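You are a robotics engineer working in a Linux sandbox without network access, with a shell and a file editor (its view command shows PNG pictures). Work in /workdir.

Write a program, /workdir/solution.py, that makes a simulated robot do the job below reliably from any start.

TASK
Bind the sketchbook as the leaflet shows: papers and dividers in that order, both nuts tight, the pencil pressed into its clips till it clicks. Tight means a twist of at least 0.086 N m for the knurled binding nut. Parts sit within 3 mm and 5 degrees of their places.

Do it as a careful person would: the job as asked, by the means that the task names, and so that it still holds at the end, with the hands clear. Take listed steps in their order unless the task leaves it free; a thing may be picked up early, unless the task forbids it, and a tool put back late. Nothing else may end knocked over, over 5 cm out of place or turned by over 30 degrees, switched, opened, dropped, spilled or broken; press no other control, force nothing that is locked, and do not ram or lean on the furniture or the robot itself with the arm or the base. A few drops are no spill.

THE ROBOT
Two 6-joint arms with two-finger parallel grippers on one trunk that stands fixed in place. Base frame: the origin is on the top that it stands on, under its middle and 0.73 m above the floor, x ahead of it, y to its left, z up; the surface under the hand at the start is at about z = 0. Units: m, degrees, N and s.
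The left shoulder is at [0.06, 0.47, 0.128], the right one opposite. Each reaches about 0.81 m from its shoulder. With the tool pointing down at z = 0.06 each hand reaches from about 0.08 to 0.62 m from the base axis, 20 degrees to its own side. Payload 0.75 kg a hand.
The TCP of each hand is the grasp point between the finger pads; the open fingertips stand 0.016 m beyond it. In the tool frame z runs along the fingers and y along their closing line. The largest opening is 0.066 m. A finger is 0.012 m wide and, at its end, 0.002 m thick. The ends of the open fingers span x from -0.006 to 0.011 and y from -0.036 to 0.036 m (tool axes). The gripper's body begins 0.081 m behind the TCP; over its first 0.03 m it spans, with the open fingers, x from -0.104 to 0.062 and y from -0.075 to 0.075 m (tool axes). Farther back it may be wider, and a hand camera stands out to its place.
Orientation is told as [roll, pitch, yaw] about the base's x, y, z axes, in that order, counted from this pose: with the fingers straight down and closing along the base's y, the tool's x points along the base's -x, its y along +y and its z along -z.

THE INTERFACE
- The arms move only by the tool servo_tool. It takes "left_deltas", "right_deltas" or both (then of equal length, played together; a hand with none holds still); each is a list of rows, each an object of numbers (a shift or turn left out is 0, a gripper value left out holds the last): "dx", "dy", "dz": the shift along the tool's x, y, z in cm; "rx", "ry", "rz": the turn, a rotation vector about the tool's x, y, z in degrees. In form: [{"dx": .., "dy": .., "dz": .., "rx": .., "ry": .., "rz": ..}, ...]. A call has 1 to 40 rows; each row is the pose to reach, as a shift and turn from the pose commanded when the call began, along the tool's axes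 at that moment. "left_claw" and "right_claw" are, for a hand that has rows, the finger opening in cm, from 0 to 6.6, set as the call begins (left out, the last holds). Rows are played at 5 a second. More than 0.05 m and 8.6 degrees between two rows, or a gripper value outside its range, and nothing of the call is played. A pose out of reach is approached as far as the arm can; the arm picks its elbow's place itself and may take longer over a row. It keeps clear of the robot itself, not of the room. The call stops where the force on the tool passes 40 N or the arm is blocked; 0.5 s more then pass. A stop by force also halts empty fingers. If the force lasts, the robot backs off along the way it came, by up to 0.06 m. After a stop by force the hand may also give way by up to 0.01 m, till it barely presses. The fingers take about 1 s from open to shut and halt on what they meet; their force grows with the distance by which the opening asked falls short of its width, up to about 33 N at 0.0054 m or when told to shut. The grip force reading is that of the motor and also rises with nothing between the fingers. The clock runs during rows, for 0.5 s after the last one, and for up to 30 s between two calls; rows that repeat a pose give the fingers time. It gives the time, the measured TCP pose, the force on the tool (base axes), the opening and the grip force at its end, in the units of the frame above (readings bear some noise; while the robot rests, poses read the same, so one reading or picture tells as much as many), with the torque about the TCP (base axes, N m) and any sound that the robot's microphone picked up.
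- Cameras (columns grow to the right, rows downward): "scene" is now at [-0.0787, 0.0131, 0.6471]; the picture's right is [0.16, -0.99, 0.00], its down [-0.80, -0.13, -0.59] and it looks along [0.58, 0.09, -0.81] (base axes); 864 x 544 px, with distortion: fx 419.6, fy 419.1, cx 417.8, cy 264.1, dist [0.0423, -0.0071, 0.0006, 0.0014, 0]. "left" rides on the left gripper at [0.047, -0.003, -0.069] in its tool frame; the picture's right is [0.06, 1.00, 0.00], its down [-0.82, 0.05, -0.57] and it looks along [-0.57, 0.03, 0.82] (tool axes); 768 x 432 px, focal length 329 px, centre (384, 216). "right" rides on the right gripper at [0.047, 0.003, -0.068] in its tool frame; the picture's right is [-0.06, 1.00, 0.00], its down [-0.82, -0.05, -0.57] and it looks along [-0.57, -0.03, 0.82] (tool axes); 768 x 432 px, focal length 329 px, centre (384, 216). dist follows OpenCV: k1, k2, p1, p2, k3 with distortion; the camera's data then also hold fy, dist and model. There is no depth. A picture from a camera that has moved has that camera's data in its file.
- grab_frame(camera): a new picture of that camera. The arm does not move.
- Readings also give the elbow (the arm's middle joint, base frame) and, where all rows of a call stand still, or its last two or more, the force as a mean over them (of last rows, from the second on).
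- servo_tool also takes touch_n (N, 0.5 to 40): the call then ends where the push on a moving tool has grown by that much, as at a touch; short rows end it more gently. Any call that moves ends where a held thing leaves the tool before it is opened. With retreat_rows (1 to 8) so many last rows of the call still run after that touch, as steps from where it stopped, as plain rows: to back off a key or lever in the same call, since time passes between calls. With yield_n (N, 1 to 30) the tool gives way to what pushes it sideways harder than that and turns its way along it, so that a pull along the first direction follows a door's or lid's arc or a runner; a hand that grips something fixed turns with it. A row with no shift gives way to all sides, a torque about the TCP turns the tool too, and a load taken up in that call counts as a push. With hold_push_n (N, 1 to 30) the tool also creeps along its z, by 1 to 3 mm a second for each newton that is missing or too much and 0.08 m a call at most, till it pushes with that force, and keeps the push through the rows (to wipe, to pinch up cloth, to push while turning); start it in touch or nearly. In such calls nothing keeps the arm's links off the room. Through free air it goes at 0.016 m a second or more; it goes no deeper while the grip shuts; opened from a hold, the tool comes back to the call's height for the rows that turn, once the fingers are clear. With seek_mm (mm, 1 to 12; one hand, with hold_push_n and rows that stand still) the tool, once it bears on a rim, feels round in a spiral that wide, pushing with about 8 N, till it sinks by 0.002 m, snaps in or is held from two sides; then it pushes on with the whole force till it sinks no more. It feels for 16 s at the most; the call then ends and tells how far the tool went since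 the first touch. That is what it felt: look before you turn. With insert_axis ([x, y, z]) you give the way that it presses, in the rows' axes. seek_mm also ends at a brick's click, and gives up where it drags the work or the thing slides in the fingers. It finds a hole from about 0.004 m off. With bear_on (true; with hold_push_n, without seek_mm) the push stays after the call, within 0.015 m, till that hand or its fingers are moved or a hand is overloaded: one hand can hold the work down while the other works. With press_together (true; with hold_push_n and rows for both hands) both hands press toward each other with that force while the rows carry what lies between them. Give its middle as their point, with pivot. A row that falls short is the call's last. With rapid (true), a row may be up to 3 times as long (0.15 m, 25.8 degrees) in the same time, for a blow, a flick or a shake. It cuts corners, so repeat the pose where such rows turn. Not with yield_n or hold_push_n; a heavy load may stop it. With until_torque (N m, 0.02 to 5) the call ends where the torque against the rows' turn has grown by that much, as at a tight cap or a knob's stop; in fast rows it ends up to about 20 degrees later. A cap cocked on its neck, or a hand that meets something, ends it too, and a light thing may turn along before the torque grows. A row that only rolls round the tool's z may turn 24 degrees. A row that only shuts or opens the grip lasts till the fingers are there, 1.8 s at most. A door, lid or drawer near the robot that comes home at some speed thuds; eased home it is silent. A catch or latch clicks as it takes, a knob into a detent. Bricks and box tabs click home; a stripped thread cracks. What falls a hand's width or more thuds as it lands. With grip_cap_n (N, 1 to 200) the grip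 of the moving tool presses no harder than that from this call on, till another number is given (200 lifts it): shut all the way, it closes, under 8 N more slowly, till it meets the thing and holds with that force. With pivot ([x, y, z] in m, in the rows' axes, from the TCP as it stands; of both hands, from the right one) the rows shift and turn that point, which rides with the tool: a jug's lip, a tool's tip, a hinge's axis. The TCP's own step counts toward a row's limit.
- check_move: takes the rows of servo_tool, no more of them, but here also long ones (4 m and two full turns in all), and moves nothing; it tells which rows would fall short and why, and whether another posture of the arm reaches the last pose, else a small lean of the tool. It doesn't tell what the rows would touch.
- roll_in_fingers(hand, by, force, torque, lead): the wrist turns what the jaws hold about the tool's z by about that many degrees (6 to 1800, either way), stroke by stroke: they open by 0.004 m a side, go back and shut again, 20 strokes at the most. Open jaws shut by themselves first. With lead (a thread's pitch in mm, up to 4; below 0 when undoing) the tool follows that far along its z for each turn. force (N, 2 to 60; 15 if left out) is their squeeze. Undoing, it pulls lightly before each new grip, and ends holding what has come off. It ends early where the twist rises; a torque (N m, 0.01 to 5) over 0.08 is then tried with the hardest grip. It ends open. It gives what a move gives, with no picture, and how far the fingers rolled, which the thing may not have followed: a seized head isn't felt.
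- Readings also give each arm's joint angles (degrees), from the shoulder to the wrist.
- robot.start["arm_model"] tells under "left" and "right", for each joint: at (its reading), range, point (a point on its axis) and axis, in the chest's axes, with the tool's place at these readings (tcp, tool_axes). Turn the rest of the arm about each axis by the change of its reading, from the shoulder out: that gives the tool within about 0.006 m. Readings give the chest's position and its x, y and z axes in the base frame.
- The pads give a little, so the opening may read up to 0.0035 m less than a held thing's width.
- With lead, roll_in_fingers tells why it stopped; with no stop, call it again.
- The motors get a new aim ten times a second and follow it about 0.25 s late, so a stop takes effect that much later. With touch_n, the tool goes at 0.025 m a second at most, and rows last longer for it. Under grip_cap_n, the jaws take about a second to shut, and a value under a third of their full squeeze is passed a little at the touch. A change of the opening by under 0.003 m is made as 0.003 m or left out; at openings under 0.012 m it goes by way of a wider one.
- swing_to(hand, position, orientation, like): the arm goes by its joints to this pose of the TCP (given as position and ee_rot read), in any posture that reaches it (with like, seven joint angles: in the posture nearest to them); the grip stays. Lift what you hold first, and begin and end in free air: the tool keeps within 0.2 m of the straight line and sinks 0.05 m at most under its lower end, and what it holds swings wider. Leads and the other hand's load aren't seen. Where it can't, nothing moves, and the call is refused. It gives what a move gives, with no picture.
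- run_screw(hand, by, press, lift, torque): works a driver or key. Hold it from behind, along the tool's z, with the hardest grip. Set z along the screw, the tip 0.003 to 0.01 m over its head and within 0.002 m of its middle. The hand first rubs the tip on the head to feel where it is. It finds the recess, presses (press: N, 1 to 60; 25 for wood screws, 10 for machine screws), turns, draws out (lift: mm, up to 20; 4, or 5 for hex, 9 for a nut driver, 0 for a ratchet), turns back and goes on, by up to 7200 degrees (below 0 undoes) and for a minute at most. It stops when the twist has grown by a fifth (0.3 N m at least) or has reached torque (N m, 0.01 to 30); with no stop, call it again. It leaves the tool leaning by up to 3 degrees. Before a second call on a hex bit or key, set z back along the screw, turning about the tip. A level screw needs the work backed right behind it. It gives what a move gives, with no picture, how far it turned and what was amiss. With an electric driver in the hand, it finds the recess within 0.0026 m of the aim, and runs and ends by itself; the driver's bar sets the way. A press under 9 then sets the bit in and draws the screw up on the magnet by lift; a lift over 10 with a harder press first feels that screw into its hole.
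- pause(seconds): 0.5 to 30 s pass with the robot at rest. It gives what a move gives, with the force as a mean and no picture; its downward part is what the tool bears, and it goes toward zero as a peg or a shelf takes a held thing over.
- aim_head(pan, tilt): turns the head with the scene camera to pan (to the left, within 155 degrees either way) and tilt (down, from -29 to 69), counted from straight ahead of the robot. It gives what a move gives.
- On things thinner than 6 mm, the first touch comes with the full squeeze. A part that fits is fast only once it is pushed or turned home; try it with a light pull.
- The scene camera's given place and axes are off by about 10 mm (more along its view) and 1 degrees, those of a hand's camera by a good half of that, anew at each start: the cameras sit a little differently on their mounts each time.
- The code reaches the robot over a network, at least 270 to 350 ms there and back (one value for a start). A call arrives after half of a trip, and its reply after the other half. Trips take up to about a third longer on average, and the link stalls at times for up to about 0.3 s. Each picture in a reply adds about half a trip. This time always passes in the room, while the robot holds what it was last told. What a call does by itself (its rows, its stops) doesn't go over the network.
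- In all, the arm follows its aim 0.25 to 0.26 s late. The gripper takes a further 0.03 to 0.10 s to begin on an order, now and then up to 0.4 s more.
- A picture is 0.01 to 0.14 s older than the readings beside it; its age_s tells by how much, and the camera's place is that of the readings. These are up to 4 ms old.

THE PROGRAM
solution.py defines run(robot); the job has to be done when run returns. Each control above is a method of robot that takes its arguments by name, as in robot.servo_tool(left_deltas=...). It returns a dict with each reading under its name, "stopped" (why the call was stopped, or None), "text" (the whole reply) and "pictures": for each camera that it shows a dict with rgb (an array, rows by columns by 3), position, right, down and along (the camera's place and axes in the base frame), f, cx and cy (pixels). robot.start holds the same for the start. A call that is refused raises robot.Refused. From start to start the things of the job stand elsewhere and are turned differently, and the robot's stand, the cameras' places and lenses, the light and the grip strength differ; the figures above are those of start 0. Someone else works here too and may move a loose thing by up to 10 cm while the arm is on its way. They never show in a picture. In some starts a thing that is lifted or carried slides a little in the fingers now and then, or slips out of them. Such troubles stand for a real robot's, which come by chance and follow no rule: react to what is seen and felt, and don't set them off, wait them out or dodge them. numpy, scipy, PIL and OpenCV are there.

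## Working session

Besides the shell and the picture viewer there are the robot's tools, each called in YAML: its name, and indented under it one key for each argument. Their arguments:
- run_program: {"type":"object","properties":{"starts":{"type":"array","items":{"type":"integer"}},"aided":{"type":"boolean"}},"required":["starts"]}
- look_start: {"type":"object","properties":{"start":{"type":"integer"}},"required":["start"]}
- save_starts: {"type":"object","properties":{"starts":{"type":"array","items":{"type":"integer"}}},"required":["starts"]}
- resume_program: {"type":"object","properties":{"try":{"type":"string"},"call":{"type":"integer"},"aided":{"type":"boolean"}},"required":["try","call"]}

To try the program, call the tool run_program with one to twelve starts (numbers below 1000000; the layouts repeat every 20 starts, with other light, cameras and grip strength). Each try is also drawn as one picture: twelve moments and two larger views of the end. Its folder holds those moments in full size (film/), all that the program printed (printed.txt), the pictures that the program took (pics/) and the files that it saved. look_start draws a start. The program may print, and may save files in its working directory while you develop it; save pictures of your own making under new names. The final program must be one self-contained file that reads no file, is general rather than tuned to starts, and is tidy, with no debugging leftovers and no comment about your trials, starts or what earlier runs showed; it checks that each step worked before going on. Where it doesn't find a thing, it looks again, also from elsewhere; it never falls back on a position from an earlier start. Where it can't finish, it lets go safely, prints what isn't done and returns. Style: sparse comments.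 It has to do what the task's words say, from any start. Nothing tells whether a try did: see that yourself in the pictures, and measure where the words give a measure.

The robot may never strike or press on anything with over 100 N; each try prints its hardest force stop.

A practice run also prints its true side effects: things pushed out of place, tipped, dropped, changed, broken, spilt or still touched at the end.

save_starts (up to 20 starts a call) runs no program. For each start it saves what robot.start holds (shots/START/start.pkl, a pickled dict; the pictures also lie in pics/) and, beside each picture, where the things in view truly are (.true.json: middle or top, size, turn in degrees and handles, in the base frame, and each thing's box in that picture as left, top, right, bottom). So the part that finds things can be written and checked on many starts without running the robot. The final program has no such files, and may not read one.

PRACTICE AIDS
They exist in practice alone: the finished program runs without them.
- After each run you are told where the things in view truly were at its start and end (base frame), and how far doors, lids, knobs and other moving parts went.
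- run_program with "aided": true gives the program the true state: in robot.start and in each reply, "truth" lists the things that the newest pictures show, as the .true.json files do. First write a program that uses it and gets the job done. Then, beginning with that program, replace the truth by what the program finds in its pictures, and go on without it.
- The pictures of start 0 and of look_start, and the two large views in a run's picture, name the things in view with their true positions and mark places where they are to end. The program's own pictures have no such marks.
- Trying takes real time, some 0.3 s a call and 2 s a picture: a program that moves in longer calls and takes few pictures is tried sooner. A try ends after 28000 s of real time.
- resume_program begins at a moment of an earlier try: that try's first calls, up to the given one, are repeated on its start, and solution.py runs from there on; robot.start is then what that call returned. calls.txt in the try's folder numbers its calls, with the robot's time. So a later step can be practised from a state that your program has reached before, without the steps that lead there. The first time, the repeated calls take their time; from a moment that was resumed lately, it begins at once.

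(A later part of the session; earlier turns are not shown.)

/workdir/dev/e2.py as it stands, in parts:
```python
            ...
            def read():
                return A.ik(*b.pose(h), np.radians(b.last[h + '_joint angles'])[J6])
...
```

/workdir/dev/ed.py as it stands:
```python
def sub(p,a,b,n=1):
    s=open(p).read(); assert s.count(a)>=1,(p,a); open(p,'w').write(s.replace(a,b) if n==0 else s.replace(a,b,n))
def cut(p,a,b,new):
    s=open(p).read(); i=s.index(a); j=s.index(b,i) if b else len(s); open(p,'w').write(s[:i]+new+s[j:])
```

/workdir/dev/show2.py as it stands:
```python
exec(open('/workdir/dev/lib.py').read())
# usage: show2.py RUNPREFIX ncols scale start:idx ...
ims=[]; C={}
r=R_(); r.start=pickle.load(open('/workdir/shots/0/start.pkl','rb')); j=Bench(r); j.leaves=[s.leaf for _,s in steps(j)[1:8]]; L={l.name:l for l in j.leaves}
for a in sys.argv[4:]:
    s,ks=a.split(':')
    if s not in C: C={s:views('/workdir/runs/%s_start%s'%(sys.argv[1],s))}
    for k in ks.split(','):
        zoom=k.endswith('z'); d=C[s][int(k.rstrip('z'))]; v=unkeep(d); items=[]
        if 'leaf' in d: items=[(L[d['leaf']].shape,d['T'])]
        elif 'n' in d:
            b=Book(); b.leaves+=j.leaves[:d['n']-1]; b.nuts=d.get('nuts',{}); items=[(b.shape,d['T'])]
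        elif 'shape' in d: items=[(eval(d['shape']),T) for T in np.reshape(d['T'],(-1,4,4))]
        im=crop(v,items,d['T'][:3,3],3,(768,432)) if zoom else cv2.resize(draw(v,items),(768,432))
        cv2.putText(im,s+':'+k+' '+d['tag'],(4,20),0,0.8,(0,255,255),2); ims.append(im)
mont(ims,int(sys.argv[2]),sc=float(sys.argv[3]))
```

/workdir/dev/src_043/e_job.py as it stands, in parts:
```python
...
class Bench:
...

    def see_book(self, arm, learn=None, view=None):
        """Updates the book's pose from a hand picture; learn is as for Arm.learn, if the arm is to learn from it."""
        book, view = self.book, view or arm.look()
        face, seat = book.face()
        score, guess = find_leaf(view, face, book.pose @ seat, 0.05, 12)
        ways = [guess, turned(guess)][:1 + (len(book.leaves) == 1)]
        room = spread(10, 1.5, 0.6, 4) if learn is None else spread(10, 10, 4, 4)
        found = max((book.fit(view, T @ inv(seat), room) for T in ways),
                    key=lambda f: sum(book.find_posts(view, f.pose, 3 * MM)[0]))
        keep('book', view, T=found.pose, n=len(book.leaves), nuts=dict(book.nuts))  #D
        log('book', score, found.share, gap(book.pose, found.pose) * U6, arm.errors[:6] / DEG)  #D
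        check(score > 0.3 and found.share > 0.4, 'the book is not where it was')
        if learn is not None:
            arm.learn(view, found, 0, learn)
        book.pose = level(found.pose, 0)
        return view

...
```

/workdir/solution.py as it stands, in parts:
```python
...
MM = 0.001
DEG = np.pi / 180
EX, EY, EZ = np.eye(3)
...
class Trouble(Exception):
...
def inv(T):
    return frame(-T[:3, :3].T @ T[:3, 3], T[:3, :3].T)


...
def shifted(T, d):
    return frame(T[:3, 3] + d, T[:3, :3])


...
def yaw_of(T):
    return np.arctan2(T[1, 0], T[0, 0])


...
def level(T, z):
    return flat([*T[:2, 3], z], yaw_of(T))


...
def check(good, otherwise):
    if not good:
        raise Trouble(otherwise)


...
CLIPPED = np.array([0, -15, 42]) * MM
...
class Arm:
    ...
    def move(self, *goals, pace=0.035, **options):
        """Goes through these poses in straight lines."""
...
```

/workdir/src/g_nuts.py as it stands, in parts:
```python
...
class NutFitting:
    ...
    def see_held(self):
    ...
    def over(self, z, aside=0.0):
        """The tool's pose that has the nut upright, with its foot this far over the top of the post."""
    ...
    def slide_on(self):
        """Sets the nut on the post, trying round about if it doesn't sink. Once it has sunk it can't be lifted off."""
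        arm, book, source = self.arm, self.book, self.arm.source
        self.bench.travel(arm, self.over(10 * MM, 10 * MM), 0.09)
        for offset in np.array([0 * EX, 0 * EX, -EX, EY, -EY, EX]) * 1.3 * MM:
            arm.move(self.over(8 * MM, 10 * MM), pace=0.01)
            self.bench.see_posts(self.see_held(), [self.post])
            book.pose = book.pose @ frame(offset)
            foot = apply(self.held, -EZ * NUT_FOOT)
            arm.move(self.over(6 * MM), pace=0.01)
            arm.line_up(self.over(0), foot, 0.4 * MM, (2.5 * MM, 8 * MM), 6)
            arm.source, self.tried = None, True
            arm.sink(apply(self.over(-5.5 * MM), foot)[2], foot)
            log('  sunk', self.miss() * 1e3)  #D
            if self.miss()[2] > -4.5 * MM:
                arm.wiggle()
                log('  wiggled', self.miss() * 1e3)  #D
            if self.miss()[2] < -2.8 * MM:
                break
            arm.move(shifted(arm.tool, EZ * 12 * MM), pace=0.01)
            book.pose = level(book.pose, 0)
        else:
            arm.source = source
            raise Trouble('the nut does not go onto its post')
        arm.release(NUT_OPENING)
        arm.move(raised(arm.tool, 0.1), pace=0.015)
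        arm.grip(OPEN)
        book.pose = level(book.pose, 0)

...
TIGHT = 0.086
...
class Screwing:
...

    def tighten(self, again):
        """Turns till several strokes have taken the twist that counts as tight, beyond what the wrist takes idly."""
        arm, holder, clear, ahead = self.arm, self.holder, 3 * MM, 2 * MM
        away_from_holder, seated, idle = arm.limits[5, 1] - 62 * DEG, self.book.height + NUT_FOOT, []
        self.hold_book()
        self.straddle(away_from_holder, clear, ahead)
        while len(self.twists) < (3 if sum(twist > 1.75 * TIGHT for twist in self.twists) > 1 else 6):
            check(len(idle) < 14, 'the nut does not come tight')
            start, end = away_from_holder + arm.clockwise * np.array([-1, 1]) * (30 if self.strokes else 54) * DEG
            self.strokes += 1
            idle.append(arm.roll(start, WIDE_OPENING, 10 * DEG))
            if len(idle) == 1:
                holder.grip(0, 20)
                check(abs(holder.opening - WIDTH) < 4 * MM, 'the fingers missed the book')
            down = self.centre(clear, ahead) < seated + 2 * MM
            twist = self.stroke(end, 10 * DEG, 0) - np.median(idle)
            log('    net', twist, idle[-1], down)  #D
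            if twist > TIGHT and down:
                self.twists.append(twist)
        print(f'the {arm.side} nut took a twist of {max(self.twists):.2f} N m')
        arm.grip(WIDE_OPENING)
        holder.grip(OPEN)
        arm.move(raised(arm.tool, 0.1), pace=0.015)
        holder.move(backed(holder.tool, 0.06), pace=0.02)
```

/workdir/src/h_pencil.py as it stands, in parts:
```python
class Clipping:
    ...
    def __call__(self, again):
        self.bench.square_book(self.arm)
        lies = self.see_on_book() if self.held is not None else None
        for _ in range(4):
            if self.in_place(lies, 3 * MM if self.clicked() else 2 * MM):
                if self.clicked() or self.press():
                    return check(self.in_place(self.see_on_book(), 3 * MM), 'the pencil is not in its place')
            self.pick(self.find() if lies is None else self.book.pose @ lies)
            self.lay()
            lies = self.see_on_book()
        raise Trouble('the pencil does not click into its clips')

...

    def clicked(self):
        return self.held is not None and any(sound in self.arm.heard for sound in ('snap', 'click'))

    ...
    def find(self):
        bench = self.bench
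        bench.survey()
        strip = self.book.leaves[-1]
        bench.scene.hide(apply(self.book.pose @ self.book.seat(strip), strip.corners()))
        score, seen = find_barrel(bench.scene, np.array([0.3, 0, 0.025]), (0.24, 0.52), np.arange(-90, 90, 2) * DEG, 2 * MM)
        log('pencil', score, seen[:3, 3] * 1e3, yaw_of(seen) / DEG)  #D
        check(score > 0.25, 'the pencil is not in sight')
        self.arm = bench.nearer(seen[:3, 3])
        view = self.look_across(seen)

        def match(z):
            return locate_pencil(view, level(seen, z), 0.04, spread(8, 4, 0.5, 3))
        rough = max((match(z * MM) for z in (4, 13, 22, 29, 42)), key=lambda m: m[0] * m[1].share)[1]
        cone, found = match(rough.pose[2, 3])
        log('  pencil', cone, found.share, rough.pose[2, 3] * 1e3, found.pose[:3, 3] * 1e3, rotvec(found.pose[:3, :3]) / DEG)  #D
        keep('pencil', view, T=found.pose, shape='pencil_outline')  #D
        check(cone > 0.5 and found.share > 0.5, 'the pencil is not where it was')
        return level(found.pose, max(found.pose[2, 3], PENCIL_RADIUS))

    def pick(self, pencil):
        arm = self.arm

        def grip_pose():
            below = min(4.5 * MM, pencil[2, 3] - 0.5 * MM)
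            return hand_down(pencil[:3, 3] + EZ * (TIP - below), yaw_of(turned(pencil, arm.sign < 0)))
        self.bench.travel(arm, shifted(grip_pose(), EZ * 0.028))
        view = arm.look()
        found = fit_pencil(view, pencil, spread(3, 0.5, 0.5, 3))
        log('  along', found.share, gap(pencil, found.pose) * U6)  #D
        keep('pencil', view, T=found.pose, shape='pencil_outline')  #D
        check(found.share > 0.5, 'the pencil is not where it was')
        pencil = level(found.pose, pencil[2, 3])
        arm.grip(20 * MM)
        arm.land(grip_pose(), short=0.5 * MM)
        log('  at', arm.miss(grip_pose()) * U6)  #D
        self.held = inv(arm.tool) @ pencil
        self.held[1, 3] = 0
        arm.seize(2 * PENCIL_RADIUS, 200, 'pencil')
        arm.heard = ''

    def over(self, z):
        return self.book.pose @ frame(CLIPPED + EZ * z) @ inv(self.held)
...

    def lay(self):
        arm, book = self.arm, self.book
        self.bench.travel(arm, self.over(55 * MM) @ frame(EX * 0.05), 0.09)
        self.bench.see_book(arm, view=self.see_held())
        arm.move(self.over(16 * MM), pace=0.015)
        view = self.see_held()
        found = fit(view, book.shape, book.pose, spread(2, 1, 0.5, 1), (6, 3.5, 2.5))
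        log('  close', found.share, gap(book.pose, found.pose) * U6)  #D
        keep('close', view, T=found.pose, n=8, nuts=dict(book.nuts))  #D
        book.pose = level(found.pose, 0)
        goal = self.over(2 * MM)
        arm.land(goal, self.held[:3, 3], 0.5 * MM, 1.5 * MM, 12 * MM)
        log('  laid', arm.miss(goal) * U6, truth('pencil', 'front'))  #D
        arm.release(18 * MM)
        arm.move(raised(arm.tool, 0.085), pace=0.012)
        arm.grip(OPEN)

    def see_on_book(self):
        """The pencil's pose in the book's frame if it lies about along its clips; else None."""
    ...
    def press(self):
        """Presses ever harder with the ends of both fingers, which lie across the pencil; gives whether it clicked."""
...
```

```bash
cd /workdir; tail -42 runs/043_start49/log.txt | cut -c1-200; echo; grep -n -B12 -A3 "did not pass round" runs/043_start45/log.txt | cut -c1-200; echo; grep -B22 -A6 "posts are not" runs/043_start44/log.txt | cut -c1-200
```

```text
1259 54.5m #123   held 0.87 [0.26 -0.12 -3.17 -0.01 3.78 0.24]
1259 54.5m #125 book 0.28 0.69 [-1.87 1.66 3.40 0.60 -1.13 0.69] [-0.77 0.27 -0.37 -4.18 -1.11 -4.32]
1259 54.5m #125 PRINT clipping the pencil in: the book is not where it was
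1281 55.3m #126 book 0.64 0.85 [0.89 -0.19 -0.30 -0.28 -0.64 0.49] [-0.77 0.27 -0.37 -4.18 -1.11 -4.32]
1287 55.3m #127 book 0.72 0.67 [0.14 -0.06 0.86 -0.60 0.07 -0.09] [-0.77 0.27 -0.37 -4.18 -1.11 -4.32]
1287 55.3m #127   on book 0.87 0.71 [3.50 -15.3 42.2] [-0.00 0.01 0.23] []
1293 55.4m #128   along 0.60 [-0.34 -0.89 0.20 0.02 -0.00 -0.18]
1301 55.5m #129   at [-0.19 1.25 -0.39 0.29 -0.34 -0.08]
1303 55.6m #129   seized pencil 6.90 33.20
1306 55.7m #129   held 0.88 [0.46 -0.12 -3.22 0.02 2.94 0.50]
1306 55.7m #131 book 0.29 0.70 [-1.18 1.50 3.06 0.58 -1.09 -0.01] [-0.77 0.27 -0.37 -4.18 -1.11 -4.32]
1306 55.7m #131 PRINT clipping the pencil in: the book is not where it was
1327 56.0m #132 book 0.65 0.83 [-1.10 -0.12 -0.31 -0.31 -0.58 0.14] [-0.77 0.27 -0.37 -4.18 -1.11 -4.32]
1333 56.1m #133 book 0.73 0.64 [0.45 0.23 0.82 -0.38 0.01 -0.17] [-0.77 0.27 -0.37 -4.18 -1.11 -4.32]
1333 56.1m #133   on book 0.87 0.67 [3.14 -15.4 42.1] [0.00 0.01 0.17] []
1339 56.1m #134   along 0.59 [-0.39 -0.71 0.13 -0.02 -0.00 0.01]
1348 56.2m #135   at [0.73 0.30 0.14 -0.10 -0.29 0.01]
1350 56.3m #135   seized pencil 6.90 32.90
1353 56.3m #135   held 0.86 [0.11 -0.13 -3.58 0.01 3.29 0.63]
1353 56.3m #137 book 0.29 0.58 [-4.65 2.60 4.14 0.71 -0.31 -1.53] [-0.77 0.27 -0.37 -4.18 -1.11 -4.32]
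1353 56.3m #137 PRINT clipping the pencil in: the book is not where it was
1374 56.9m #138 book 0.64 0.84 [-0.89 -0.25 -0.19 -0.30 -0.79 0.40] [-0.77 0.27 -0.37 -4.18 -1.11 -4.32]
1380 57.0m #139 book 0.73 0.58 [0.98 0.13 0.91 -0.45 -0.51 0.40] [-0.77 0.27 -0.37 -4.18 -1.11 -4.32]
1380 57.0m #139   on book 0.86 0.64 [2.67 -16.2 42.1] [-0.00 0.01 -0.26] []
1387 57.1m #140   along 0.58 [-0.24 -0.96 0.15 0.01 -0.00 -0.19]
1395 57.1m #141   at [-0.07 -0.24 0.43 -0.19 -0.20 -0.02]
1397 57.2m #141   seized pencil 6.90 33.10
1400 57.2m #141   held 0.91 [0.36 -0.14 -3.49 -0.01 3.19 0.42]
1400 57.2m #143 book 0.30 0.71 [-2.45 1.68 3.10 0.66 -0.93 -0.33] [-0.77 0.27 -0.37 -4.18 -1.11 -4.32]
1400 57.2m #143 PRINT clipping the pencil in: the book is not where it was
1421 57.5m #144 book 0.67 0.84 [-1.70 -0.06 -0.18 -0.34 -0.59 -0.27] [-0.77 0.27 -0.37 -4.18 -1.11 -4.32]
1427 57.6m #145 book 0.76 0.68 [0.20 0.02 0.83 -0.89 0.19 -0.22] [-0.77 0.27 -0.37 -4.18 -1.11 -4.32]
1427 57.6m #145   on book 0.88 0.56 [2.42 -14.4 42.1] [0.00 0.02 0.20] []
1433 57.7m #146   along 0.63 [-0.03 -0.77 0.22 0.01 -0.00 -0.16]
1442 57.8m #147   at [0.36 0.16 0.11 -0.00 -0.18 0.08]
1443 57.8m #147   seized pencil 6.90 32.90
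1446 57.9m #147   held 0.90 [0.11 -0.15 -3.31 -0.02 3.46 0.62]
1446 57.9m #149 book 0.29 0.59 [-1.37 1.86 3.98 0.42 -0.93 -0.33] [-0.77 0.27 -0.37 -4.18 -1.11 -4.32]
1446 57.9m #149 PRINT clipping the pencil in: the book is not where it was
1453 58.1m #149 HEARD snap
1472 58.2m #149 PRINT not done: clipping the pencil in
wall Tue Dec 29 13:10:41 2026 Tue Dec 29 14:08:55 2026

184- 894 22.7m #95   nut on 0.69 0.88 [232.1 7.05 50.2]
185- 894 22.7m #96     off [-0.93 -0.91 -0.76]
186- 899 23.1m #96     spun 0.11 19.50 [233.2 8.06 61.3] []
187- 905 23.4m #96   nut on 0.69 0.93 [232.7 6.93 49.4]
188- 905 23.4m #97     off [-1.06 -1.82 0.10]
189- 912 23.8m #97     spun 0.13 19.50 [232.3 7.12 61.8] []
190- 918 24.1m #97   nut on 0.72 0.93 [232.5 7.44 48.6]
191- 918 24.1m #98     off [-0.23 -0.18 -0.68]
192- 924 24.5m #98     spun 0.04 19.50 [233.4 7.99 61.7] []
193- 933 24.8m #98 MARK running the right nut down call 450
194- 938 24.9m #99 book 0.70 0.76 [4.75 0.85 -0.39 -0.05 -0.54 -2.33] [0.30 0.39 -0.04 -1.49 -2.19 3.54]
195- 952 25.2m #99   holder [-1.09 -3.88 -12.8 -1.31 0.21 0.46]
196: 952 25.2m #99 PRINT tightening the left nut: the fingers did not pass round the book
197- 977 26.4m #100 book 0.70 0.77 [1.09 5.79 -0.69 0.18 -0.21 -0.67] [0.30 0.39 -0.04 -1.49 -2.19 3.54]
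198- 992 26.5m #100   holder [0.35 0.34 -0.96 0.02 -0.03 0.12]
199-1003 26.6m #100   nut on 0.63 0.78 [238.6 125.5 48.3]

 530  9.2m #66   posts [0.97 0.65] 0.89 [1.97 -3.72 -0.55 -0.42 0.00 -0.33]
 541  9.5m #67   sunk [-0.49 -0.42 -4.67]
 548  9.7m #67   nut on 0.67 0.90 [244.6 83.9 52.4]
 548  9.7m #68 MARK fitting the left nut call 276
 571 10.2m #72 sightings 0.63[203.9 185.1 28.9] 0.62[203.9 184.9 28.9] 0.37[493.2 -14.1 28.3] 0.37[424.0 158.9 10.3] 0.35[503.3 87.6 28.9] 0.34[420.5 189.7 28.3] 0.33[514.5 120.0 28.3] 0.31[462.6 246.
 580 10.3m #72   inspect 0.72 [201.7 186.5 26.5] 0.00 0.00
 587 10.4m #73   inspect 0.66 [201.7 186.5 26.5] 0.00 0.00
 587 10.4m #74   relief [0.01 0.01]
 587 10.4m #74   grip [-60.0 0.00] 0.00 0.00
 593 10.5m #74   take 0.60 0.80 [0.32 -0.79 -0.08 0.01 0.01 -4.46]
 604 10.6m #75   at [0.43 -0.65 1.31 -0.22 0.23 0.87]
 606 10.6m #75   seized nut 19.40 30.80
 616 10.8m #75   nut held 0.96 [-0.84 -0.21 9.24] 1.43 0.03
 616 10.8m #76   posts [0.00 0.98] 0.95 [0.46 1.97 -0.69 0.24 -0.04 0.23]
 629 11.1m #77   sunk [-0.72 2.66 0.28]
 631 11.5m #77   wiggled [1.11 4.39 0.29]
 635 11.7m #77   nut held 0.91 [-1.05 -0.16 9.30] 2.12 0.03
 635 11.7m #78   posts [0.00 0.73] 0.81 [2.14 -1.18 -0.62 0.12 -0.08 0.32]
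 647 12.1m #79   sunk [-1.18 1.61 -0.15]
 650 12.5m #79   wiggled [0.11 3.46 -1.64]
 654 12.7m #79   nut held 0.89 [-1.12 -0.20 9.05] 12.16 0.04
 654 12.7m #80   posts [0.00 0.23] 0.93 [2.16 -1.73 -0.56 0.11 -0.20 0.23]
 654 12.7m #81 PRINT fitting the right nut: the posts are not where they were
 671 12.8m #82 book 0.71 0.88 [1.76 -7.73 0.06 -0.03 -0.14 0.22] [-0.04 0.06 -0.45 -0.04 0.07 -0.59]
 674 12.9m #82   nut on 0.21 0.42 [248.3 -33.0 54.1]
 697 13.3m #87 sightings 0.37[500.6 -34.2 10.3] 0.35[514.9 119.9 28.3] 0.35[502.7 87.9 28.9] 0.35[419.0 190.6 28.3] 0.33[425.8 159.0 10.3] 0.32[497.0 61.2 28.3] 0.31[493.1 170.0 28.3] 0.31[415.0 191.5
 706 13.4m #87 RESYNC left [2.54 2.32 -8.32 0.27 0.27 0.24]
 708 13.4m #87   inspect 0.40 [518.2 119.9 28.3] 90.00 -105.00
 714 13.5m #88   inspect 0.33 [522.2 112.9 10.3] 90.00 -105.00
```

```bash
cd /workdir && sed -n '/MARK running the right/,/MARK tightening the left/p' runs/043_start48/log.txt | cut -c1-170 | grep -v "off \["; for s in 40 41 42 43 44 45 46 47 48 49 50 51; do echo -n "$s: "; grep -E " net |MARK tight|HEARD" runs/043_start$s/log.txt | awk '{if($4=="net")printf "%s ",$5; else if($4=="HEARD") printf "(%s) ",$5; else printf "| "}'; tail -1 runs/043_start$s/log.txt | awk '{print $5,$10}'; done
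```

```text
1016 22.6m #102 MARK running the right nut down call 462
1020 22.6m #103 book 0.72 0.83 [2.71 -6.01 0.61 -0.32 -0.62 -0.60] [0.02 0.04 0.24 -0.94 0.48 -0.23]
1035 22.7m #103   holder [0.81 -0.13 0.58 0.33 -0.31 -0.17]
1046 22.8m #103   nut on 0.64 0.80 [172.5 74.8 48.4]
1060 23.3m #104   nut on 0.68 0.95 [172.0 75.6 48.0]
1066 24.5m #105     spun 0.22 19.30 [170.9 76.9 59.8] []
1066 24.5m #105     net 0.16 0.05 True
1069 25.4m #105   nut on 0.65 0.98 [169.8 78.4 48.5]
1075 26.8m #106     spun 0.18 19.60 [171.1 79.6 58.4] []
1075 26.8m #106     net 0.15 0.01 True
1078 27.5m #106   nut on 0.63 0.98 [169.2 78.9 48.6]
1084 28.7m #107     spun 0.07 17.80 [171.8 82.9 59.6] []
1084 28.7m #107     net 0.03 0.04 True
1086 29.7m #107   nut on 0.57 0.90 [166.3 80.3 48.7]
1092 31.1m #108     spun 0.19 19.60 [170.0 81.3 59.1] []
1092 31.1m #108     net 0.14 0.06 True
1095 31.9m #108   nut on 0.61 0.97 [166.2 80.2 48.8]
1101 33.2m #109     spun 0.15 19.50 [169.9 82.4 58.6] []
1101 33.2m #109     net 0.09 0.08 True
1103 34.0m #109   nut on 0.60 0.95 [166.4 80.4 48.5]
1109 35.3m #110     spun 0.14 18.10 [171.4 83.0 59.4] []
1109 35.3m #110     net 0.08 0.09 True
1112 36.1m #110   nut on 0.58 0.97 [165.0 80.1 48.8]
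1118 37.5m #111 STOP stopped in row 9 (left hand): the held thing left the tool; the commanded pose is now the measured one
1118 37.5m #111 PRINT tightening the left nut: the left arm was stopped: stopped in row 9 (left hand): the held thing left the tool; the commanded pose is now the measure
1152 38.6m #112 book 0.72 0.84 [-13.1 4.82 -0.71 -0.07 -0.76 6.55] [0.02 0.04 0.24 -0.94 0.48 -0.23]
1167 38.8m #112   holder [0.24 -0.13 1.88 0.33 -0.03 0.26]
1180 38.9m #112   nut on 0.65 0.82 [152.6 79.8 48.3]
1195 39.5m #113   nut on 0.68 0.93 [152.7 81.1 47.6]
1200 41.0m #114     spun 0.18 19.50 [154.9 82.6 58.5] []
1200 41.0m #114     net 0.10 0.08 True
1203 41.8m #114   nut on 0.62 0.97 [151.8 82.9 48.0]
1208 43.2m #115     spun 0.05 18.60 [155.2 85.6 58.5] []
1208 43.2m #115     net -0.02 0.06 True
1211 43.8m #115   nut on 0.58 0.90 [149.4 83.5 48.2]
1217 44.9m #116 STOP stopped in row 9 (left hand): the held thing left the tool; the commanded pose is now the measured one
1217 44.9m #116 PRINT tightening the left nut: the left arm was stopped: stopped in row 9 (left hand): the held thing left the tool; the commanded pose is now the measure
1251 45.8m #117 book 0.72 0.84 [-11.8 2.91 -0.81 0.06 -0.57 5.65] [0.02 0.04 0.24 -0.94 0.48 -0.23]
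1251 45.8m #117 SQUARE [-21.5 0.55 0.00 0.00 0.00 12.4]
1254 45.8m #118 book 0.72 0.77 [1.33 -0.17 1.20 -0.32 -0.82 0.18] [0.02 0.04 0.24 -0.94 0.48 -0.23]
1268 46.1m #118   seized back cover 55.50 18.30
1281 46.9m #119 book 0.72 0.81 [0.12 -0.66 -0.75 -0.05 -0.73 -0.06] [0.02 0.04 0.24 -0.94 0.48 -0.23]
1296 47.1m #119   holder [0.12 0.08 0.20 0.03 0.32 -0.47]
1308 47.2m #119   nut on 0.65 0.87 [169.6 79.8 47.7]
1320 47.8m #120   nut on 0.66 0.93 [168.4 81.6 47.9]
1326 49.0m #121     spun 0.21 19.10 [171.1 84.8 58.2] []
1326 49.0m #121     net 0.10 0.11 True
1326 49.0m #121 PRINT the left nut took a twist of 0.16 N m
1334 49.7m #121 MARK tightening the left nut call 596
40: 0.04 0.19 0.11 0.12 0.14 0.14 0.15 | 0.09 0.05 0.13 0.14 0.06 0.12 0.14 0.10 | (snap) 13:10:30 14:08:31
41: 0.06 0.09 0.15 0.14 0.17 | 0.01 0.09 0.10 0.16 0.14 0.03 0.11 0.11 | (snap) 13:10:18 14:11:36
42: 0.07 0.18 0.14 0.12 0.17 | 0.14 0.12 0.13 0.19 0.20 | (snap) 13:10:17 13:53:06
43: 0.13 0.22 0.15 | 0.04 0.10 0.15 0.13 0.12 0.13 0.06 0.06 0.06 0.08 0.12 | (snap) 13:10:42 14:00:26
44: 0.11 0.17 0.24 | 0.08 0.09 0.07 0.16 0.13 0.14 0.22 | (snap) 13:10:18 14:03:09
45: 0.12 0.15 0.14 0.23 | -0.01 0.08 0.17 0.20 0.17 | (snap) 13:10:43 13:58:35
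46: 0.13 0.14 0.16 0.08 0.09 0.19 | 0.09 0.16 0.12 0.20 | (snap) 13:10:29 13:52:38
47: 0.10 0.10 0.19 0.16 | 0.06 0.07 0.11 0.16 0.15 0.14 0.14 0.12 | (snap) 13:10:29 14:04:54
48: 0.16 0.15 0.03 0.14 0.09 0.08 0.10 -0.02 0.10 | 0.03 0.05 0.10 0.16 0.02 0.06 0.05 0.08 0.16 | (snap) 13:10:18 14:21:10
49: 0.13 0.25 0.15 0.14 0.18 | 0.08 0.14 0.12 0.15 0.13 0.05 0.11 0.16 | (snap) 13:10:41 14:08:55
50: 0.08 0.15 0.15 0.12 | 0.03 0.09 0.12 0.12 0.20 0.13 0.08 0.08 0.10 | (snap) 13:10:29 14:04:21
51: 0.07 0.18 0.08 0.16 0.14 | 0.01 0.07 0.12 0.14 0.15 0.10 0.16 | (snap) 13:10:43 13:57:20
```

```bash
cd /workdir && cat dev/tot.py; sed -n '/MARK running the right/,/MARK tightening the left/p' runs/043_start48/log.txt | cut -c1-170 | grep -E "off \[|spun" | head -24; python dev/show2.py 043 3 0.6 49:124,125,127 48:105,108,110 44:76,78,80
```

```text
exec(open('/workdir/dev/lib.py').read())
import re
# usage: tot.py RUN < pasted "start: x,y,yaw x,y,yaw | bookyaw | leftyaw rightyaw"
for ln in sys.stdin:
    if not ln.strip(): continue
    s,rest=ln.split(':'); nuts,by,ends=rest.split('|')
    nuts=[list(map(float,n.split(','))) for n in nuts.split()]; by=float(by); ends=list(map(float,ends.split()))
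    d='/workdir/runs/%s_start%s'%(sys.argv[1],s.strip()); tr=pickle.load(open(d+'/trace.pkl','rb')); L=open(d+'/log.txt').read().split('\n')
    marks=pickle.load(open(d+'/marks.pkl','rb')); out=[]
    for k,side in enumerate(('left','right')):
        i1=[i for i,l in enumerate(L) if 'MARK fitting the %s'%side in l][0]
        i0=[i for i,l in enumerate(L[:i1]) if 'MARK' in l][-1]
        seg=L[i0:i1]; seizes=[float(l.split()[0]) for l in seg if 'seized nut' in l]; sunk=[float(l.split()[0]) for l in seg if re.search('sunk|wiggled|sought',l)]
        at=lambda t:min(tr,key=lambda r:abs(r['t']-t))
        a,b=at(seizes[-1]),at(sunk[-1])
        n=min(nuts,key=lambda n:np.hypot(n[0]-a['tool'][0,3],n[1]-a['tool'][1,3]))
        st=marks['fitting the %s nut'%side]['state']; book=yaw_of(st['d']['book']['d']['pose'])/DEG
        fitted=n[2]+(yaw_of(b['tool'])-yaw_of(a['tool']))/DEG-book
        turn=(fitted-(ends[k]-by)-2080)%360+2080
        out.append('%s %d%s'%(side,turn,'?' if len(seizes)>1 else ''))
    print(s,out,[l.split('net')[1].split()[0] for l in L if ' net ' in l])
1060 23.3m #105     off [-1.93 1.80 -0.41]
1066 24.5m #105     spun 0.22 19.30 [170.9 76.9 59.8] []
1069 25.4m #106     off [-0.46 3.41 -0.32]
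1075 26.8m #106     spun 0.18 19.60 [171.1 79.6 58.4] []
1078 27.5m #107     off [-1.09 0.92 0.97]
1084 28.7m #107     spun 0.07 17.80 [171.8 82.9 59.6] []
1086 29.7m #108     off [-4.70 -0.50 -0.04]
1092 31.1m #108     spun 0.19 19.60 [170.0 81.3 59.1] []
1095 31.9m #109     off [-3.08 0.60 0.33]
1101 33.2m #109     spun 0.15 19.50 [169.9 82.4 58.6] []
1103 34.0m #110     off [-2.20 0.01 0.81]
1109 35.3m #110     spun 0.14 18.10 [171.4 83.0 59.4] []
1112 36.1m #111     off [-5.29 -1.03 0.09]
1195 39.5m #114     off [-0.86 2.28 0.33]
1200 41.0m #114     spun 0.18 19.50 [154.9 82.6 58.5] []
1203 41.8m #115     off [-2.46 2.10 1.02]
1208 43.2m #115     spun 0.05 18.60 [155.2 85.6 58.5] []
1211 43.8m #116     off [-4.68 -0.27 0.82]
1320 47.8m #121     off [-0.04 2.45 -0.52]
1326 49.0m #121     spun 0.21 19.10 [171.1 84.8 58.2] []
```

View /workdir/v/a.png

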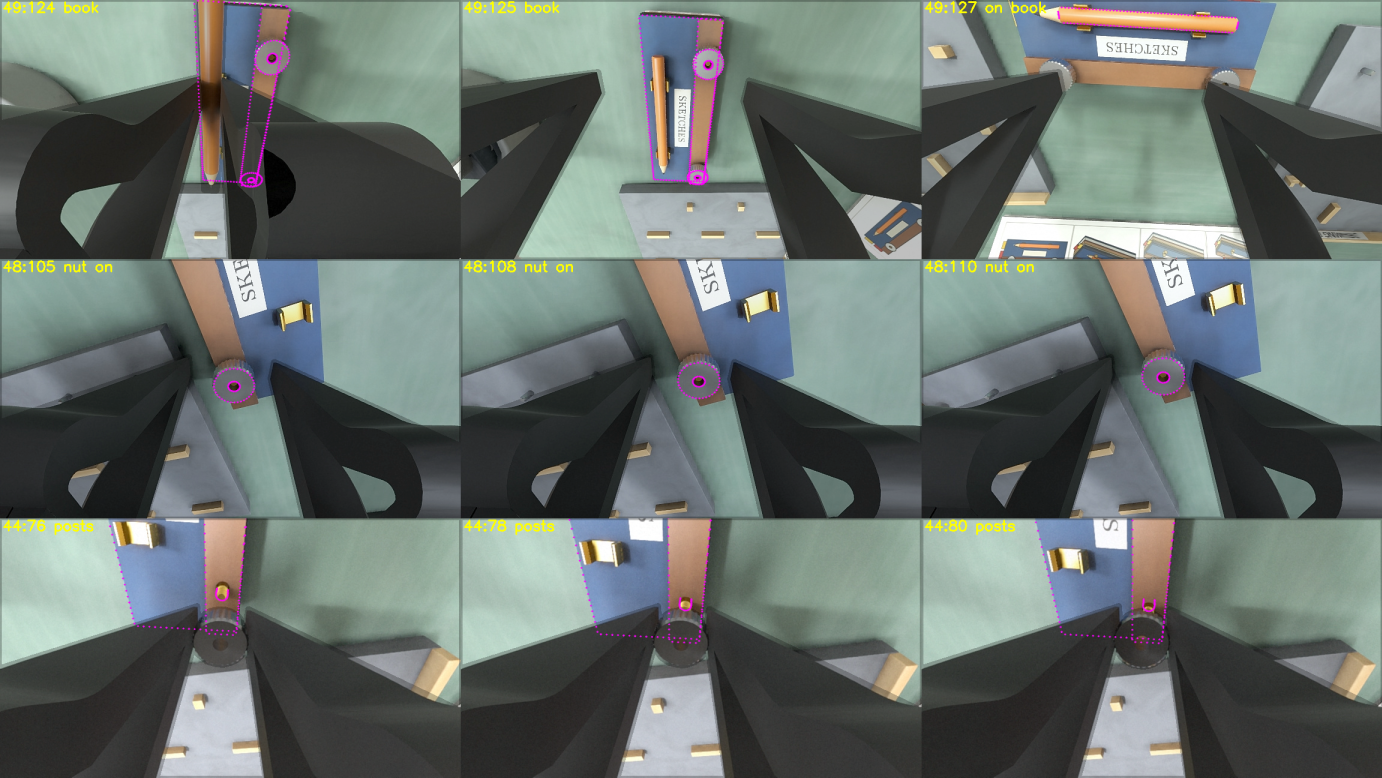

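```bash
cd /workdir && python dev/tot.py 043 <<'EOF'
40: 0.154,0.178,-162 0.319,0.183,-82 | -90 | 178 36
41: 0.238,0.238,-92 0.426,0.195,52 | -90 | 176 36
42: 0.245,0.18,-90 0.3,0.18,-90 | -90 | 165 23
43: 0.243,0.238,-89 0.312,0.259,79 | -93 | 159 -160
44: 0.2,0.188,-92 0.255,0.186,-92 | -92 | -173 -2
45: 0.214,0.24,-95 0.314,0.242,-84 | -88 | 123 68
46: 0.224,0.234,60 0.321,0.245,93 | -91 | -54 -96
47: 0.194,0.082,-29 0.501,0.111,154 | -86 | -167 32
48: 0.234,0.079,-89 0.293,0.023,-77 | -87 | 120 144
49: 0.134,0.185,-110 0.257,0.185,-158 | -88 | 165 -35
50: 0.102,0.231,-128 0.248,0.196,87 | -88 | 150 13
51: 0.106,0.176,179 0.257,0.182,-116 | -96 | 99 8
EOF
grep -h -A3 "aided" /dev/null; ls runs | head -40 | tr '\n' ' '; grep -l "net " runs/03*/log.txt
```

```text
40 ['left 2215', 'right 2307'] ['0.04', '0.19', '0.11', '0.12', '0.14', '0.14', '0.15', '0.09', '0.05', '0.13', '0.14', '0.06', '0.12', '0.14', '0.10']
41 ['left 2222', 'right 2377?'] ['0.06', '0.09', '0.15', '0.14', '0.17', '0.01', '0.09', '0.10', '0.16', '0.14', '0.03', '0.11', '0.11']
42 ['left 2235', 'right 2361'] ['0.07', '0.18', '0.14', '0.12', '0.17', '0.14', '0.12', '0.13', '0.19', '0.20']
43 ['left 2223', 'right 2351'] ['0.13', '0.22', '0.15', '0.04', '0.10', '0.15', '0.13', '0.12', '0.13', '0.06', '0.06', '0.06', '0.08', '0.12']
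44 ['left 2209', 'right 2233?'] ['0.11', '0.17', '0.24', '0.08', '0.09', '0.07', '0.16', '0.13', '0.14', '0.22']
45 ['left 2215', 'right 2324'] ['0.12', '0.15', '0.14', '0.23', '-0.01', '0.08', '0.17', '0.20', '0.17']
46 ['left 2243', 'right 2302'] ['0.13', '0.14', '0.16', '0.08', '0.09', '0.19', '0.09', '0.16', '0.12', '0.20']
47 ['left 2212', 'right 2088?'] ['0.10', '0.10', '0.19', '0.16', '0.06', '0.07', '0.11', '0.16', '0.15', '0.14', '0.14', '0.12']
48 ['left 2283', 'right 2274?'] ['0.16', '0.15', '0.03', '0.14', '0.09', '0.08', '0.10', '-0.02', '0.10', '0.03', '0.05', '0.10', '0.16', '0.02', '0.06', '0.05', '0.08', '0.16']
49 ['left 2232', 'right 2369'] ['0.13', '0.25', '0.15', '0.14', '0.18', '0.08', '0.14', '0.12', '0.15', '0.13', '0.05', '0.11', '0.16']
50 ['left 2228', 'right 2366?'] ['0.08', '0.15', '0.15', '0.12', '0.03', '0.09', '0.12', '0.12', '0.20', '0.13', '0.08', '0.08', '0.10']
51 ['left 2219', 'right 2359'] ['0.07', '0.18', '0.08', '0.16', '0.14', '0.01', '0.07', '0.12', '0.14', '0.15', '0.10', '0.16']
002_start0 003_start0 004_start0 005_start1 005_start2 005_start4 005_start9 006_start2 007_start2 008_start2 009_start2 010_start2 011_start2 012_start2 012_start7 013_start1 013_start10 013_start14 013_start18 013_start19 013_start5 013_start7 013_start8 014_start2 014_start3 015_start2 016_start2 017_start2 018_start2 019_start2 020_start2 021_start2 022_start2 023_start2 024_start2 025_start2 026_start2 027_start2 028_start1 028_start2 
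```

```bash
cd /workdir && for f in runs/04[23]_start*/log.txt; do grep -A1 -E "#[0-9]+   held" $f | grep -E "#[0-9]+ book " | awk '{printf "%s/%s ",$5,$6}'; done; echo; echo lowest others; grep -E "#[0-9]+ book " runs/04[023]_start*/log.txt | awk '$5+$6<1.15{print $1,$2,$4,$6,$7,$8,$9,$10}' | sed 's/runs\///; s/\/log.txt//' | head -40; echo; grep -h "close" runs/04[23]_start*/log.txt | awk '{printf "%s ",$5}'; echo; grep -c "lined" runs/043*/log.txt | tr '\n' ' '; echo; grep -h "on book" runs/043*/log.txt | cut -c12-80 | paste - - | head -20
```

```text
0.47/0.66 0.48/0.63 0.45/0.72 0.53/0.69 0.49/0.69 0.49/0.68 0.50/0.65 0.51/0.67 0.37/0.36 0.37/0.47 0.48/0.75 0.33/0.59 0.51/0.71 0.53/0.69 0.54/0.65 0.51/0.72 0.37/0.64 0.56/0.73 0.58/0.64 0.64/0.70 0.32/0.51 0.38/0.76 0.54/0.73 0.47/0.71 0.53/0.64 0.49/0.72 0.30/0.74 0.28/0.69 0.29/0.70 0.29/0.58 0.30/0.71 0.29/0.59 0.52/0.69 0.48/0.68 
lowest others
040_start12: 19 #2 0.88 1.00 [3.95 -7.20 0.69
040_start12: 30 #3 0.86 0.98 [-0.89 1.82 -0.36
040_start12: 32 #4 0.88 0.95 [0.16 -0.20 -0.07
040_start12: 56 #5 0.88 0.95 [0.26 1.91 -1.30
040_start12: 60 #6 0.92 0.91 [-0.39 -0.72 -0.91
040_start12: 65 #7 0.93 0.92 [0.21 -0.22 1.47
040_start12: 68 #8 0.89 0.94 [0.11 1.03 -0.55
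040_start12: 79 #9 0.82 0.93 [2.00 0.96 -2.10
040_start12: 83 #10 0.91 0.92 [-2.05 0.30 0.95
040_start12: 88 #11 0.92 0.84 [-0.22 -0.82 -1.57
040_start12: 92 #12 0.93 0.90 [0.18 -1.10 0.15
040_start12: 674 #78 0.72 0.84 [2.24 1.55 0.30
040_start12: 776 #86 0.70 0.75 [-1.65 5.01 -0.07
040_start12: 868 #94 0.72 0.85 [-1.45 -3.14 -0.46
040_start12: 945 #98 0.70 0.85 [-1.05 2.60 -0.59
040_start13: 17 #2 0.86 0.89 [-13.5 -4.96 -0.56
040_start13: 19 #3 0.90 0.88 [0.35 -0.21 1.89
040_start13: 22 #4 0.91 0.89 [-0.40 -0.03 0.09
040_start13: 49 #5 0.83 0.91 [4.13 -16.9 -2.88
040_start13: 54 #6 0.92 0.85 [-1.20 4.06 -1.24
040_start13: 60 #7 0.91 0.93 [0.50 -0.77 0.72
040_start13: 66 #8 0.89 0.99 [0.99 -1.20 0.74
040_start13: 74 #9 0.86 0.93 [-24.1 6.04 -1.72
040_start13: 78 #10 0.95 0.94 [0.33 0.93 1.51
040_start13: 83 #11 0.92 0.87 [0.39 0.41 -0.71
040_start13: 87 #12 0.93 0.93 [0.02 -0.09 1.12
040_start13: 768 #88 0.73 0.85 [-0.12 -0.48 -1.03
040_start13: 865 #96 0.73 0.81 [-3.08 5.28 -0.85
040_start13: 917 #100 0.65 0.83 [5.54 -38.6 -2.23
040_start13: 991 #107 0.68 0.64 [-4.65 -0.94 -1.15
040_start15: 16 #2 0.81 0.92 [-16.1 -12.4 -5.26
040_start15: 19 #3 0.89 0.94 [0.68 -0.55 2.04
040_start15: 21 #4 0.91 0.82 [0.92 -1.49 0.37
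040_start15: 50 #5 0.84 0.86 [20.9 4.57 -1.14
040_start15: 54 #6 0.89 0.84 [0.05 -0.89 -0.81
040_start15: 59 #7 0.90 0.90 [0.48 -0.39 1.89
040_start15: 64 #8 0.89 0.96 [-0.00 1.31 -0.27
040_start15: 73 #9 0.81 0.97 [-24.4 -5.73 -0.96
040_start15: 76 #10 0.92 0.91 [0.17 -0.03 0.72
040_start15: 81 #11 0.89 0.88 [-0.09 -0.53 -1.52

0.56 0.77 0.85 0.57 0.75 0.68 0.69 0.71 0.33 0.68 0.35 0.78 0.68 0.72 0.72 0.70 0.68 0.73 0.73 0.75 0.82 0.69 0.71 0.76 0.66 0.72 0.75 0.81 
runs/043_start40/log.txt:7 runs/043_start41/log.txt:8 runs/043_start42/log.txt:7 runs/043_start43/log.txt:7 runs/043_start44/log.txt:7 runs/043_start45/log.txt:8 runs/043_start46/log.txt:7 runs/043_start47/log.txt:7 runs/043_start48/log.txt:7 runs/043_start49/log.txt:7 runs/043_start50/log.txt:7 runs/043_start51/log.txt:7 
#126   on book 0.87 0.82 [-0.54 -14.7 42.0] [0.00 -0.01 0.59] []	#128   on book 0.85 0.94 [-0.86 -14.5 42.1] [0.00 -0.02 0.53] []
#139   on book 0.89 0.63 [-1.01 -14.7 41.6] [0.00 -0.04 -0.25] []	#141   on book 0.89 0.62 [-0.70 -15.0 41.8] [0.00 -0.03 -0.28] []
#117   on book 0.86 0.95 [-0.03 -14.7 41.6] [-0.00 -0.10 -0.09] []	#119   on book 0.86 0.95 [-0.64 -14.9 41.8] [-0.00 -0.08 -0.04] []
#120   on book 0.89 0.59 [-0.55 -14.8 42.0] [0.00 -0.02 -0.62] []	#122   on book 0.88 0.57 [-0.43 -14.8 42.2] [0.00 0.03 -0.73] []
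#167   on book 0.87 0.59 [0.77 -14.9 42.0] [-0.00 -0.01 0.05] []	#169   on book 0.86 0.59 [-0.37 -14.5 42.2] [0.00 0.03 0.04] []
#121   on book 0.91 0.86 [-0.13 -14.2 41.8] [0.00 -0.05 0.12] []	#123   on book 0.91 0.85 [-0.69 -14.1 41.9] [0.00 -0.02 0.10] []
#116   on book 0.87 0.74 [-0.35 -15.4 41.9] [0.00 -0.03 -0.51] []	#118   on book 0.88 0.80 [-0.38 -14.7 42.1] [0.00 0.00 -0.05] []
#125   on book 0.87 0.91 [-1.80 -15.3 41.6] [0.00 -0.08 0.22] []	#127   on book 0.88 0.91 [-0.71 -15.3 41.6] [0.00 -0.07 0.18] []
#141   on book 0.89 0.96 [-0.66 -14.4 41.9] [0.00 -0.04 0.15] []	#143   on book 0.89 0.92 [-0.44 -14.6 41.8] [0.00 -0.04 -0.05] []
#121   on book 0.87 0.56 [5.15 -15.1 42.2] [0.00 0.01 0.54] []	#127   on book 0.87 0.71 [3.50 -15.3 42.2] [-0.00 0.01 0.23] []
#133   on book 0.87 0.67 [3.14 -15.4 42.1] [0.00 0.01 0.17] []	#139   on book 0.86 0.64 [2.67 -16.2 42.1] [-0.00 0.01 -0.26] []
#145   on book 0.88 0.56 [2.42 -14.4 42.1] [0.00 0.02 0.20] []	#129   on book 0.88 0.96 [-1.02 -14.5 41.9] [-0.00 -0.03 -0.16] []
#131   on book 0.89 0.94 [-0.48 -14.5 42.0] [0.00 -0.01 0.09] []	#116   on book 0.88 0.67 [-1.06 -15.9 41.7] [-0.00 -0.09 -0.28] []
#118   on book 0.88 0.61 [-0.48 -15.6 41.8] [0.00 -0.06 0.02] []	
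```

```bash
cd /workdir && sed -n '/MARK tightening the right/,/book is not/p' runs/043_start49/log.txt | cut -c1-170 | head -24; python dev/show2.py 043 3 0.6 49:115,116,117,118,119,121
```

```text
1134 52.0m #112 MARK tightening the right nut call 527
1155 52.3m #113 book 0.72 0.85 [-1.34 -1.84 -0.15 -0.34 -0.60 -0.13] [-0.77 0.27 -0.37 -4.18 -1.11 -4.32]
1165 52.4m #113 leaflet 488.00
1165 52.4m #114 pencil 0.85 [390.0 214.0 25.0] 0.00
1173 52.5m #114   pencil 0.84 0.91 36.51 [389.2 225.3 33.9] [-0.00 -0.15 1.78]
1180 52.6m #115   along 0.99 [-2.67 -1.40 0.12 -0.00 0.03 -0.03]
1191 52.7m #116   at [0.57 0.78 0.94 0.23 0.02 0.01]
1193 52.7m #116   seized pencil 6.90 33.30
1198 52.8m #116   held 0.96 [0.69 0.13 -0.54 0.01 1.18 0.20]
1198 52.8m #118 book 0.30 0.74 [0.25 -0.53 -0.67 -0.33 -0.68 -0.22] [-0.77 0.27 -0.37 -4.18 -1.11 -4.32]
1202 52.9m #118   held 1.00 [0.95 0.15 -0.82 0.01 1.23 0.18]
1202 52.9m #119   close 0.72 [0.33 0.00 0.44 0.16 0.11 0.10]
1220 53.6m #120   laid [-0.29 1.40 -3.01 1.07 -0.23 -0.43] []
1232 53.7m #121 book 0.72 0.64 [-0.12 0.43 0.86 -0.79 -0.08 -0.04] [-0.77 0.27 -0.37 -4.18 -1.11 -4.32]
1232 53.7m #121   on book 0.87 0.56 [5.15 -15.1 42.2] [0.00 0.01 0.54] []
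1238 53.8m #122   along 0.64 [0.22 -1.03 0.20 -0.00 -0.00 -0.23]
1255 54.0m #123   at [0.30 0.45 1.13 0.57 0.08 -0.17]
1257 54.4m #123   seized pencil 6.90 33.00
1259 54.5m #123   held 0.87 [0.26 -0.12 -3.17 -0.01 3.78 0.24]
1259 54.5m #125 book 0.28 0.69 [-1.87 1.66 3.40 0.60 -1.13 0.69] [-0.77 0.27 -0.37 -4.18 -1.11 -4.32]
1259 54.5m #125 PRINT clipping the pencil in: the book is not where it was
```

View /workdir/v/a.png

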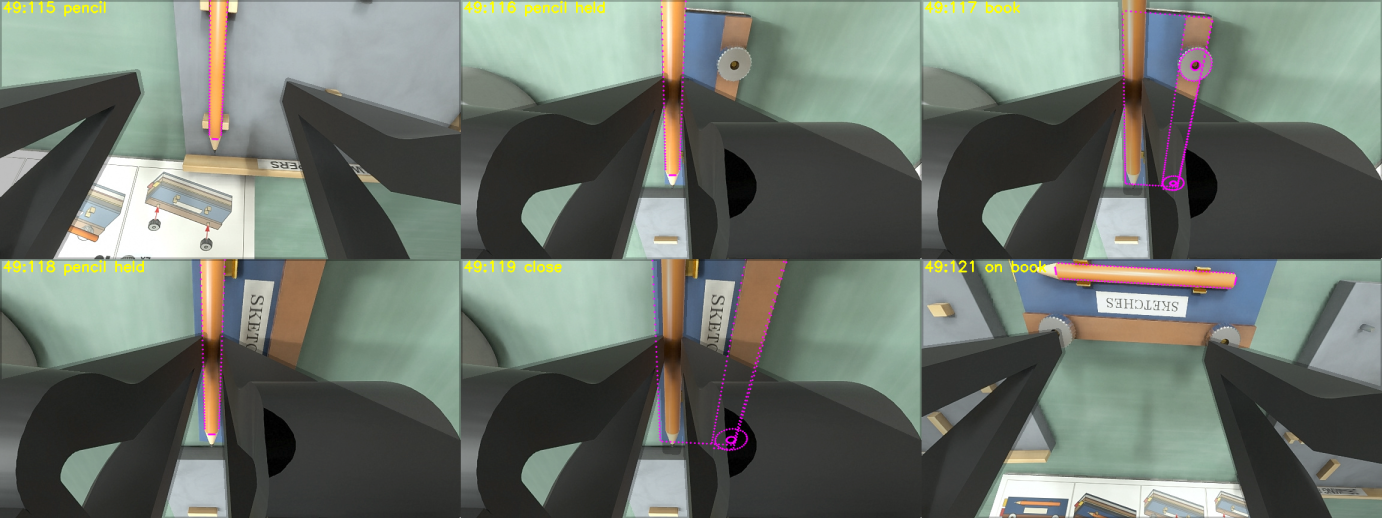

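```bash
cd /workdir && cat > /tmp/e4.py <<'EOF'
exec(open('dev/ed.py').read())
cut('src/h_pencil.py','''        for _ in range(4):
            if self.in_place''','''    def clicked''','''        for _ in range(5):
            if self.in_place(lies, 3 * MM) and (self.clicked() or self.press()):
                return check(self.in_place(self.see_on_book(), 3 * MM), 'the pencil is not in its place')
            pencil = self.pick(self.find() if lies is None else self.book.pose @ lies)
            if self.in_place(lies, 12 * MM):
                self.book.pose = level(pencil @ inv(lies), 0)
                self.arm.move(shifted(self.arm.tool, EZ * 14 * MM), pace=0.01)
            else:
                self.bring()
            self.lay()
            lies = self.see_on_book()
        raise Trouble('the pencil does not click into its clips')

    @staticmethod
    def in_place(lies, within):
        return lies is not None and np.abs(lies[:3, 3] - CLIPPED)[:2].max() < within and abs(yaw_of(lies)) < 4 * DEG

''')
sub('src/h_pencil.py','''        arm.heard = ''
''','''        arm.heard = ''
        return pencil
''')
sub('src/h_pencil.py','''    def lay(self):
''','''    def bring(self):
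''')
sub('src/h_pencil.py','''see_book(arm, view=self.see_held())''','''see_book(arm, view=self.see_held(), least=0.18)''')
sub('src/h_pencil.py','''        book.pose = level(found.pose, 0)
        goal = self.over(2 * MM)
''','''        book.pose = level(found.pose, 0)

    def lay(self):
        arm, goal = self.arm, self.over(2 * MM)
''')
sub('src/h_pencil.py','cone > 0.5 and found.share > 0.5','cone > 0.5 and found.share > 0.4',0)
sub('src/h_pencil.py',"check(found.share > 0.5, 'the pencil","check(found.share > 0.4, 'the pencil")
sub('src/e_job.py','learn=None, view=None):','learn=None, view=None, least=0.3):')
sub('src/e_job.py','check(score > 0.3 and found.share > 0.4,','check(score > least and found.share > 0.4 * least / 0.3,')
sub('src/e_job.py','found.share > 0.4 * least / 0.3,','found.share > least + 0.1,')
sub('src/g_nuts.py','''            arm.move(self.over(8 * MM, 10 * MM), pace=0.01)''','''            arm.move(self.over(8 * MM, (14 if offset.any() or self.tried else 10) * MM), pace=0.01)''')
sub('src/g_nuts.py','(14 if offset.any() or self.tried else 10)','(14 if self.tried else 10)')
cut('src/g_nuts.py','''        while len(self.twists) <''','''            idle.append''','''        while len(self.twists) < (3 if self.firm() > 1 else 6):
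            check(len(idle) < 14, 'the nut does not come tight')
            sweep = 36 if self.firm() else 60 if self.strokes else 108
            start, end = away_from_holder + arm.clockwise * np.array([-0.5, 0.5]) * sweep * DEG
            self.strokes += 1
''')
sub('src/g_nuts.py','''    def tighten(self''','''    def firm(self):
        """How many strokes took so much that it can't have been friction. A seated nut rolls out of long strokes."""
        return sum(twist > 1.75 * TIGHT for twist in self.twists)

    def tighten(self''')
EOF
python /tmp/e4.py && sh dev/build.sh && python -c "
import ast;ast.parse(open('/workdir/solution.py').read())"; sed -n 1,30p src/h_pencil.py; rm -rf dev/src_044; cp -r src dev/src_044
```

```text
class Clipping:
    """Lays the pencil on its clips, tip toward the tabs, and presses it in."""

    def __init__(self, bench):
        self.bench, self.book = bench, bench.book
        self.arm, self.held = bench.left, None

    def __call__(self, again):
        self.bench.square_book(self.arm)
        lies = self.see_on_book() if self.held is not None else None
        for _ in range(5):
            if self.in_place(lies, 3 * MM) and (self.clicked() or self.press()):
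                return check(self.in_place(self.see_on_book(), 3 * MM), 'the pencil is not in its place')
            pencil = self.pick(self.find() if lies is None else self.book.pose @ lies)
            if self.in_place(lies, 12 * MM):
                self.book.pose = level(pencil @ inv(lies), 0)
                self.arm.move(shifted(self.arm.tool, EZ * 14 * MM), pace=0.01)
            else:
                self.bring()
            self.lay()
            lies = self.see_on_book()
        raise Trouble('the pencil does not click into its clips')

    @staticmethod
    def in_place(lies, within):
        return lies is not None and np.abs(lies[:3, 3] - CLIPPED)[:2].max() < within and abs(yaw_of(lies)) < 4 * DEG

    def clicked(self):
```

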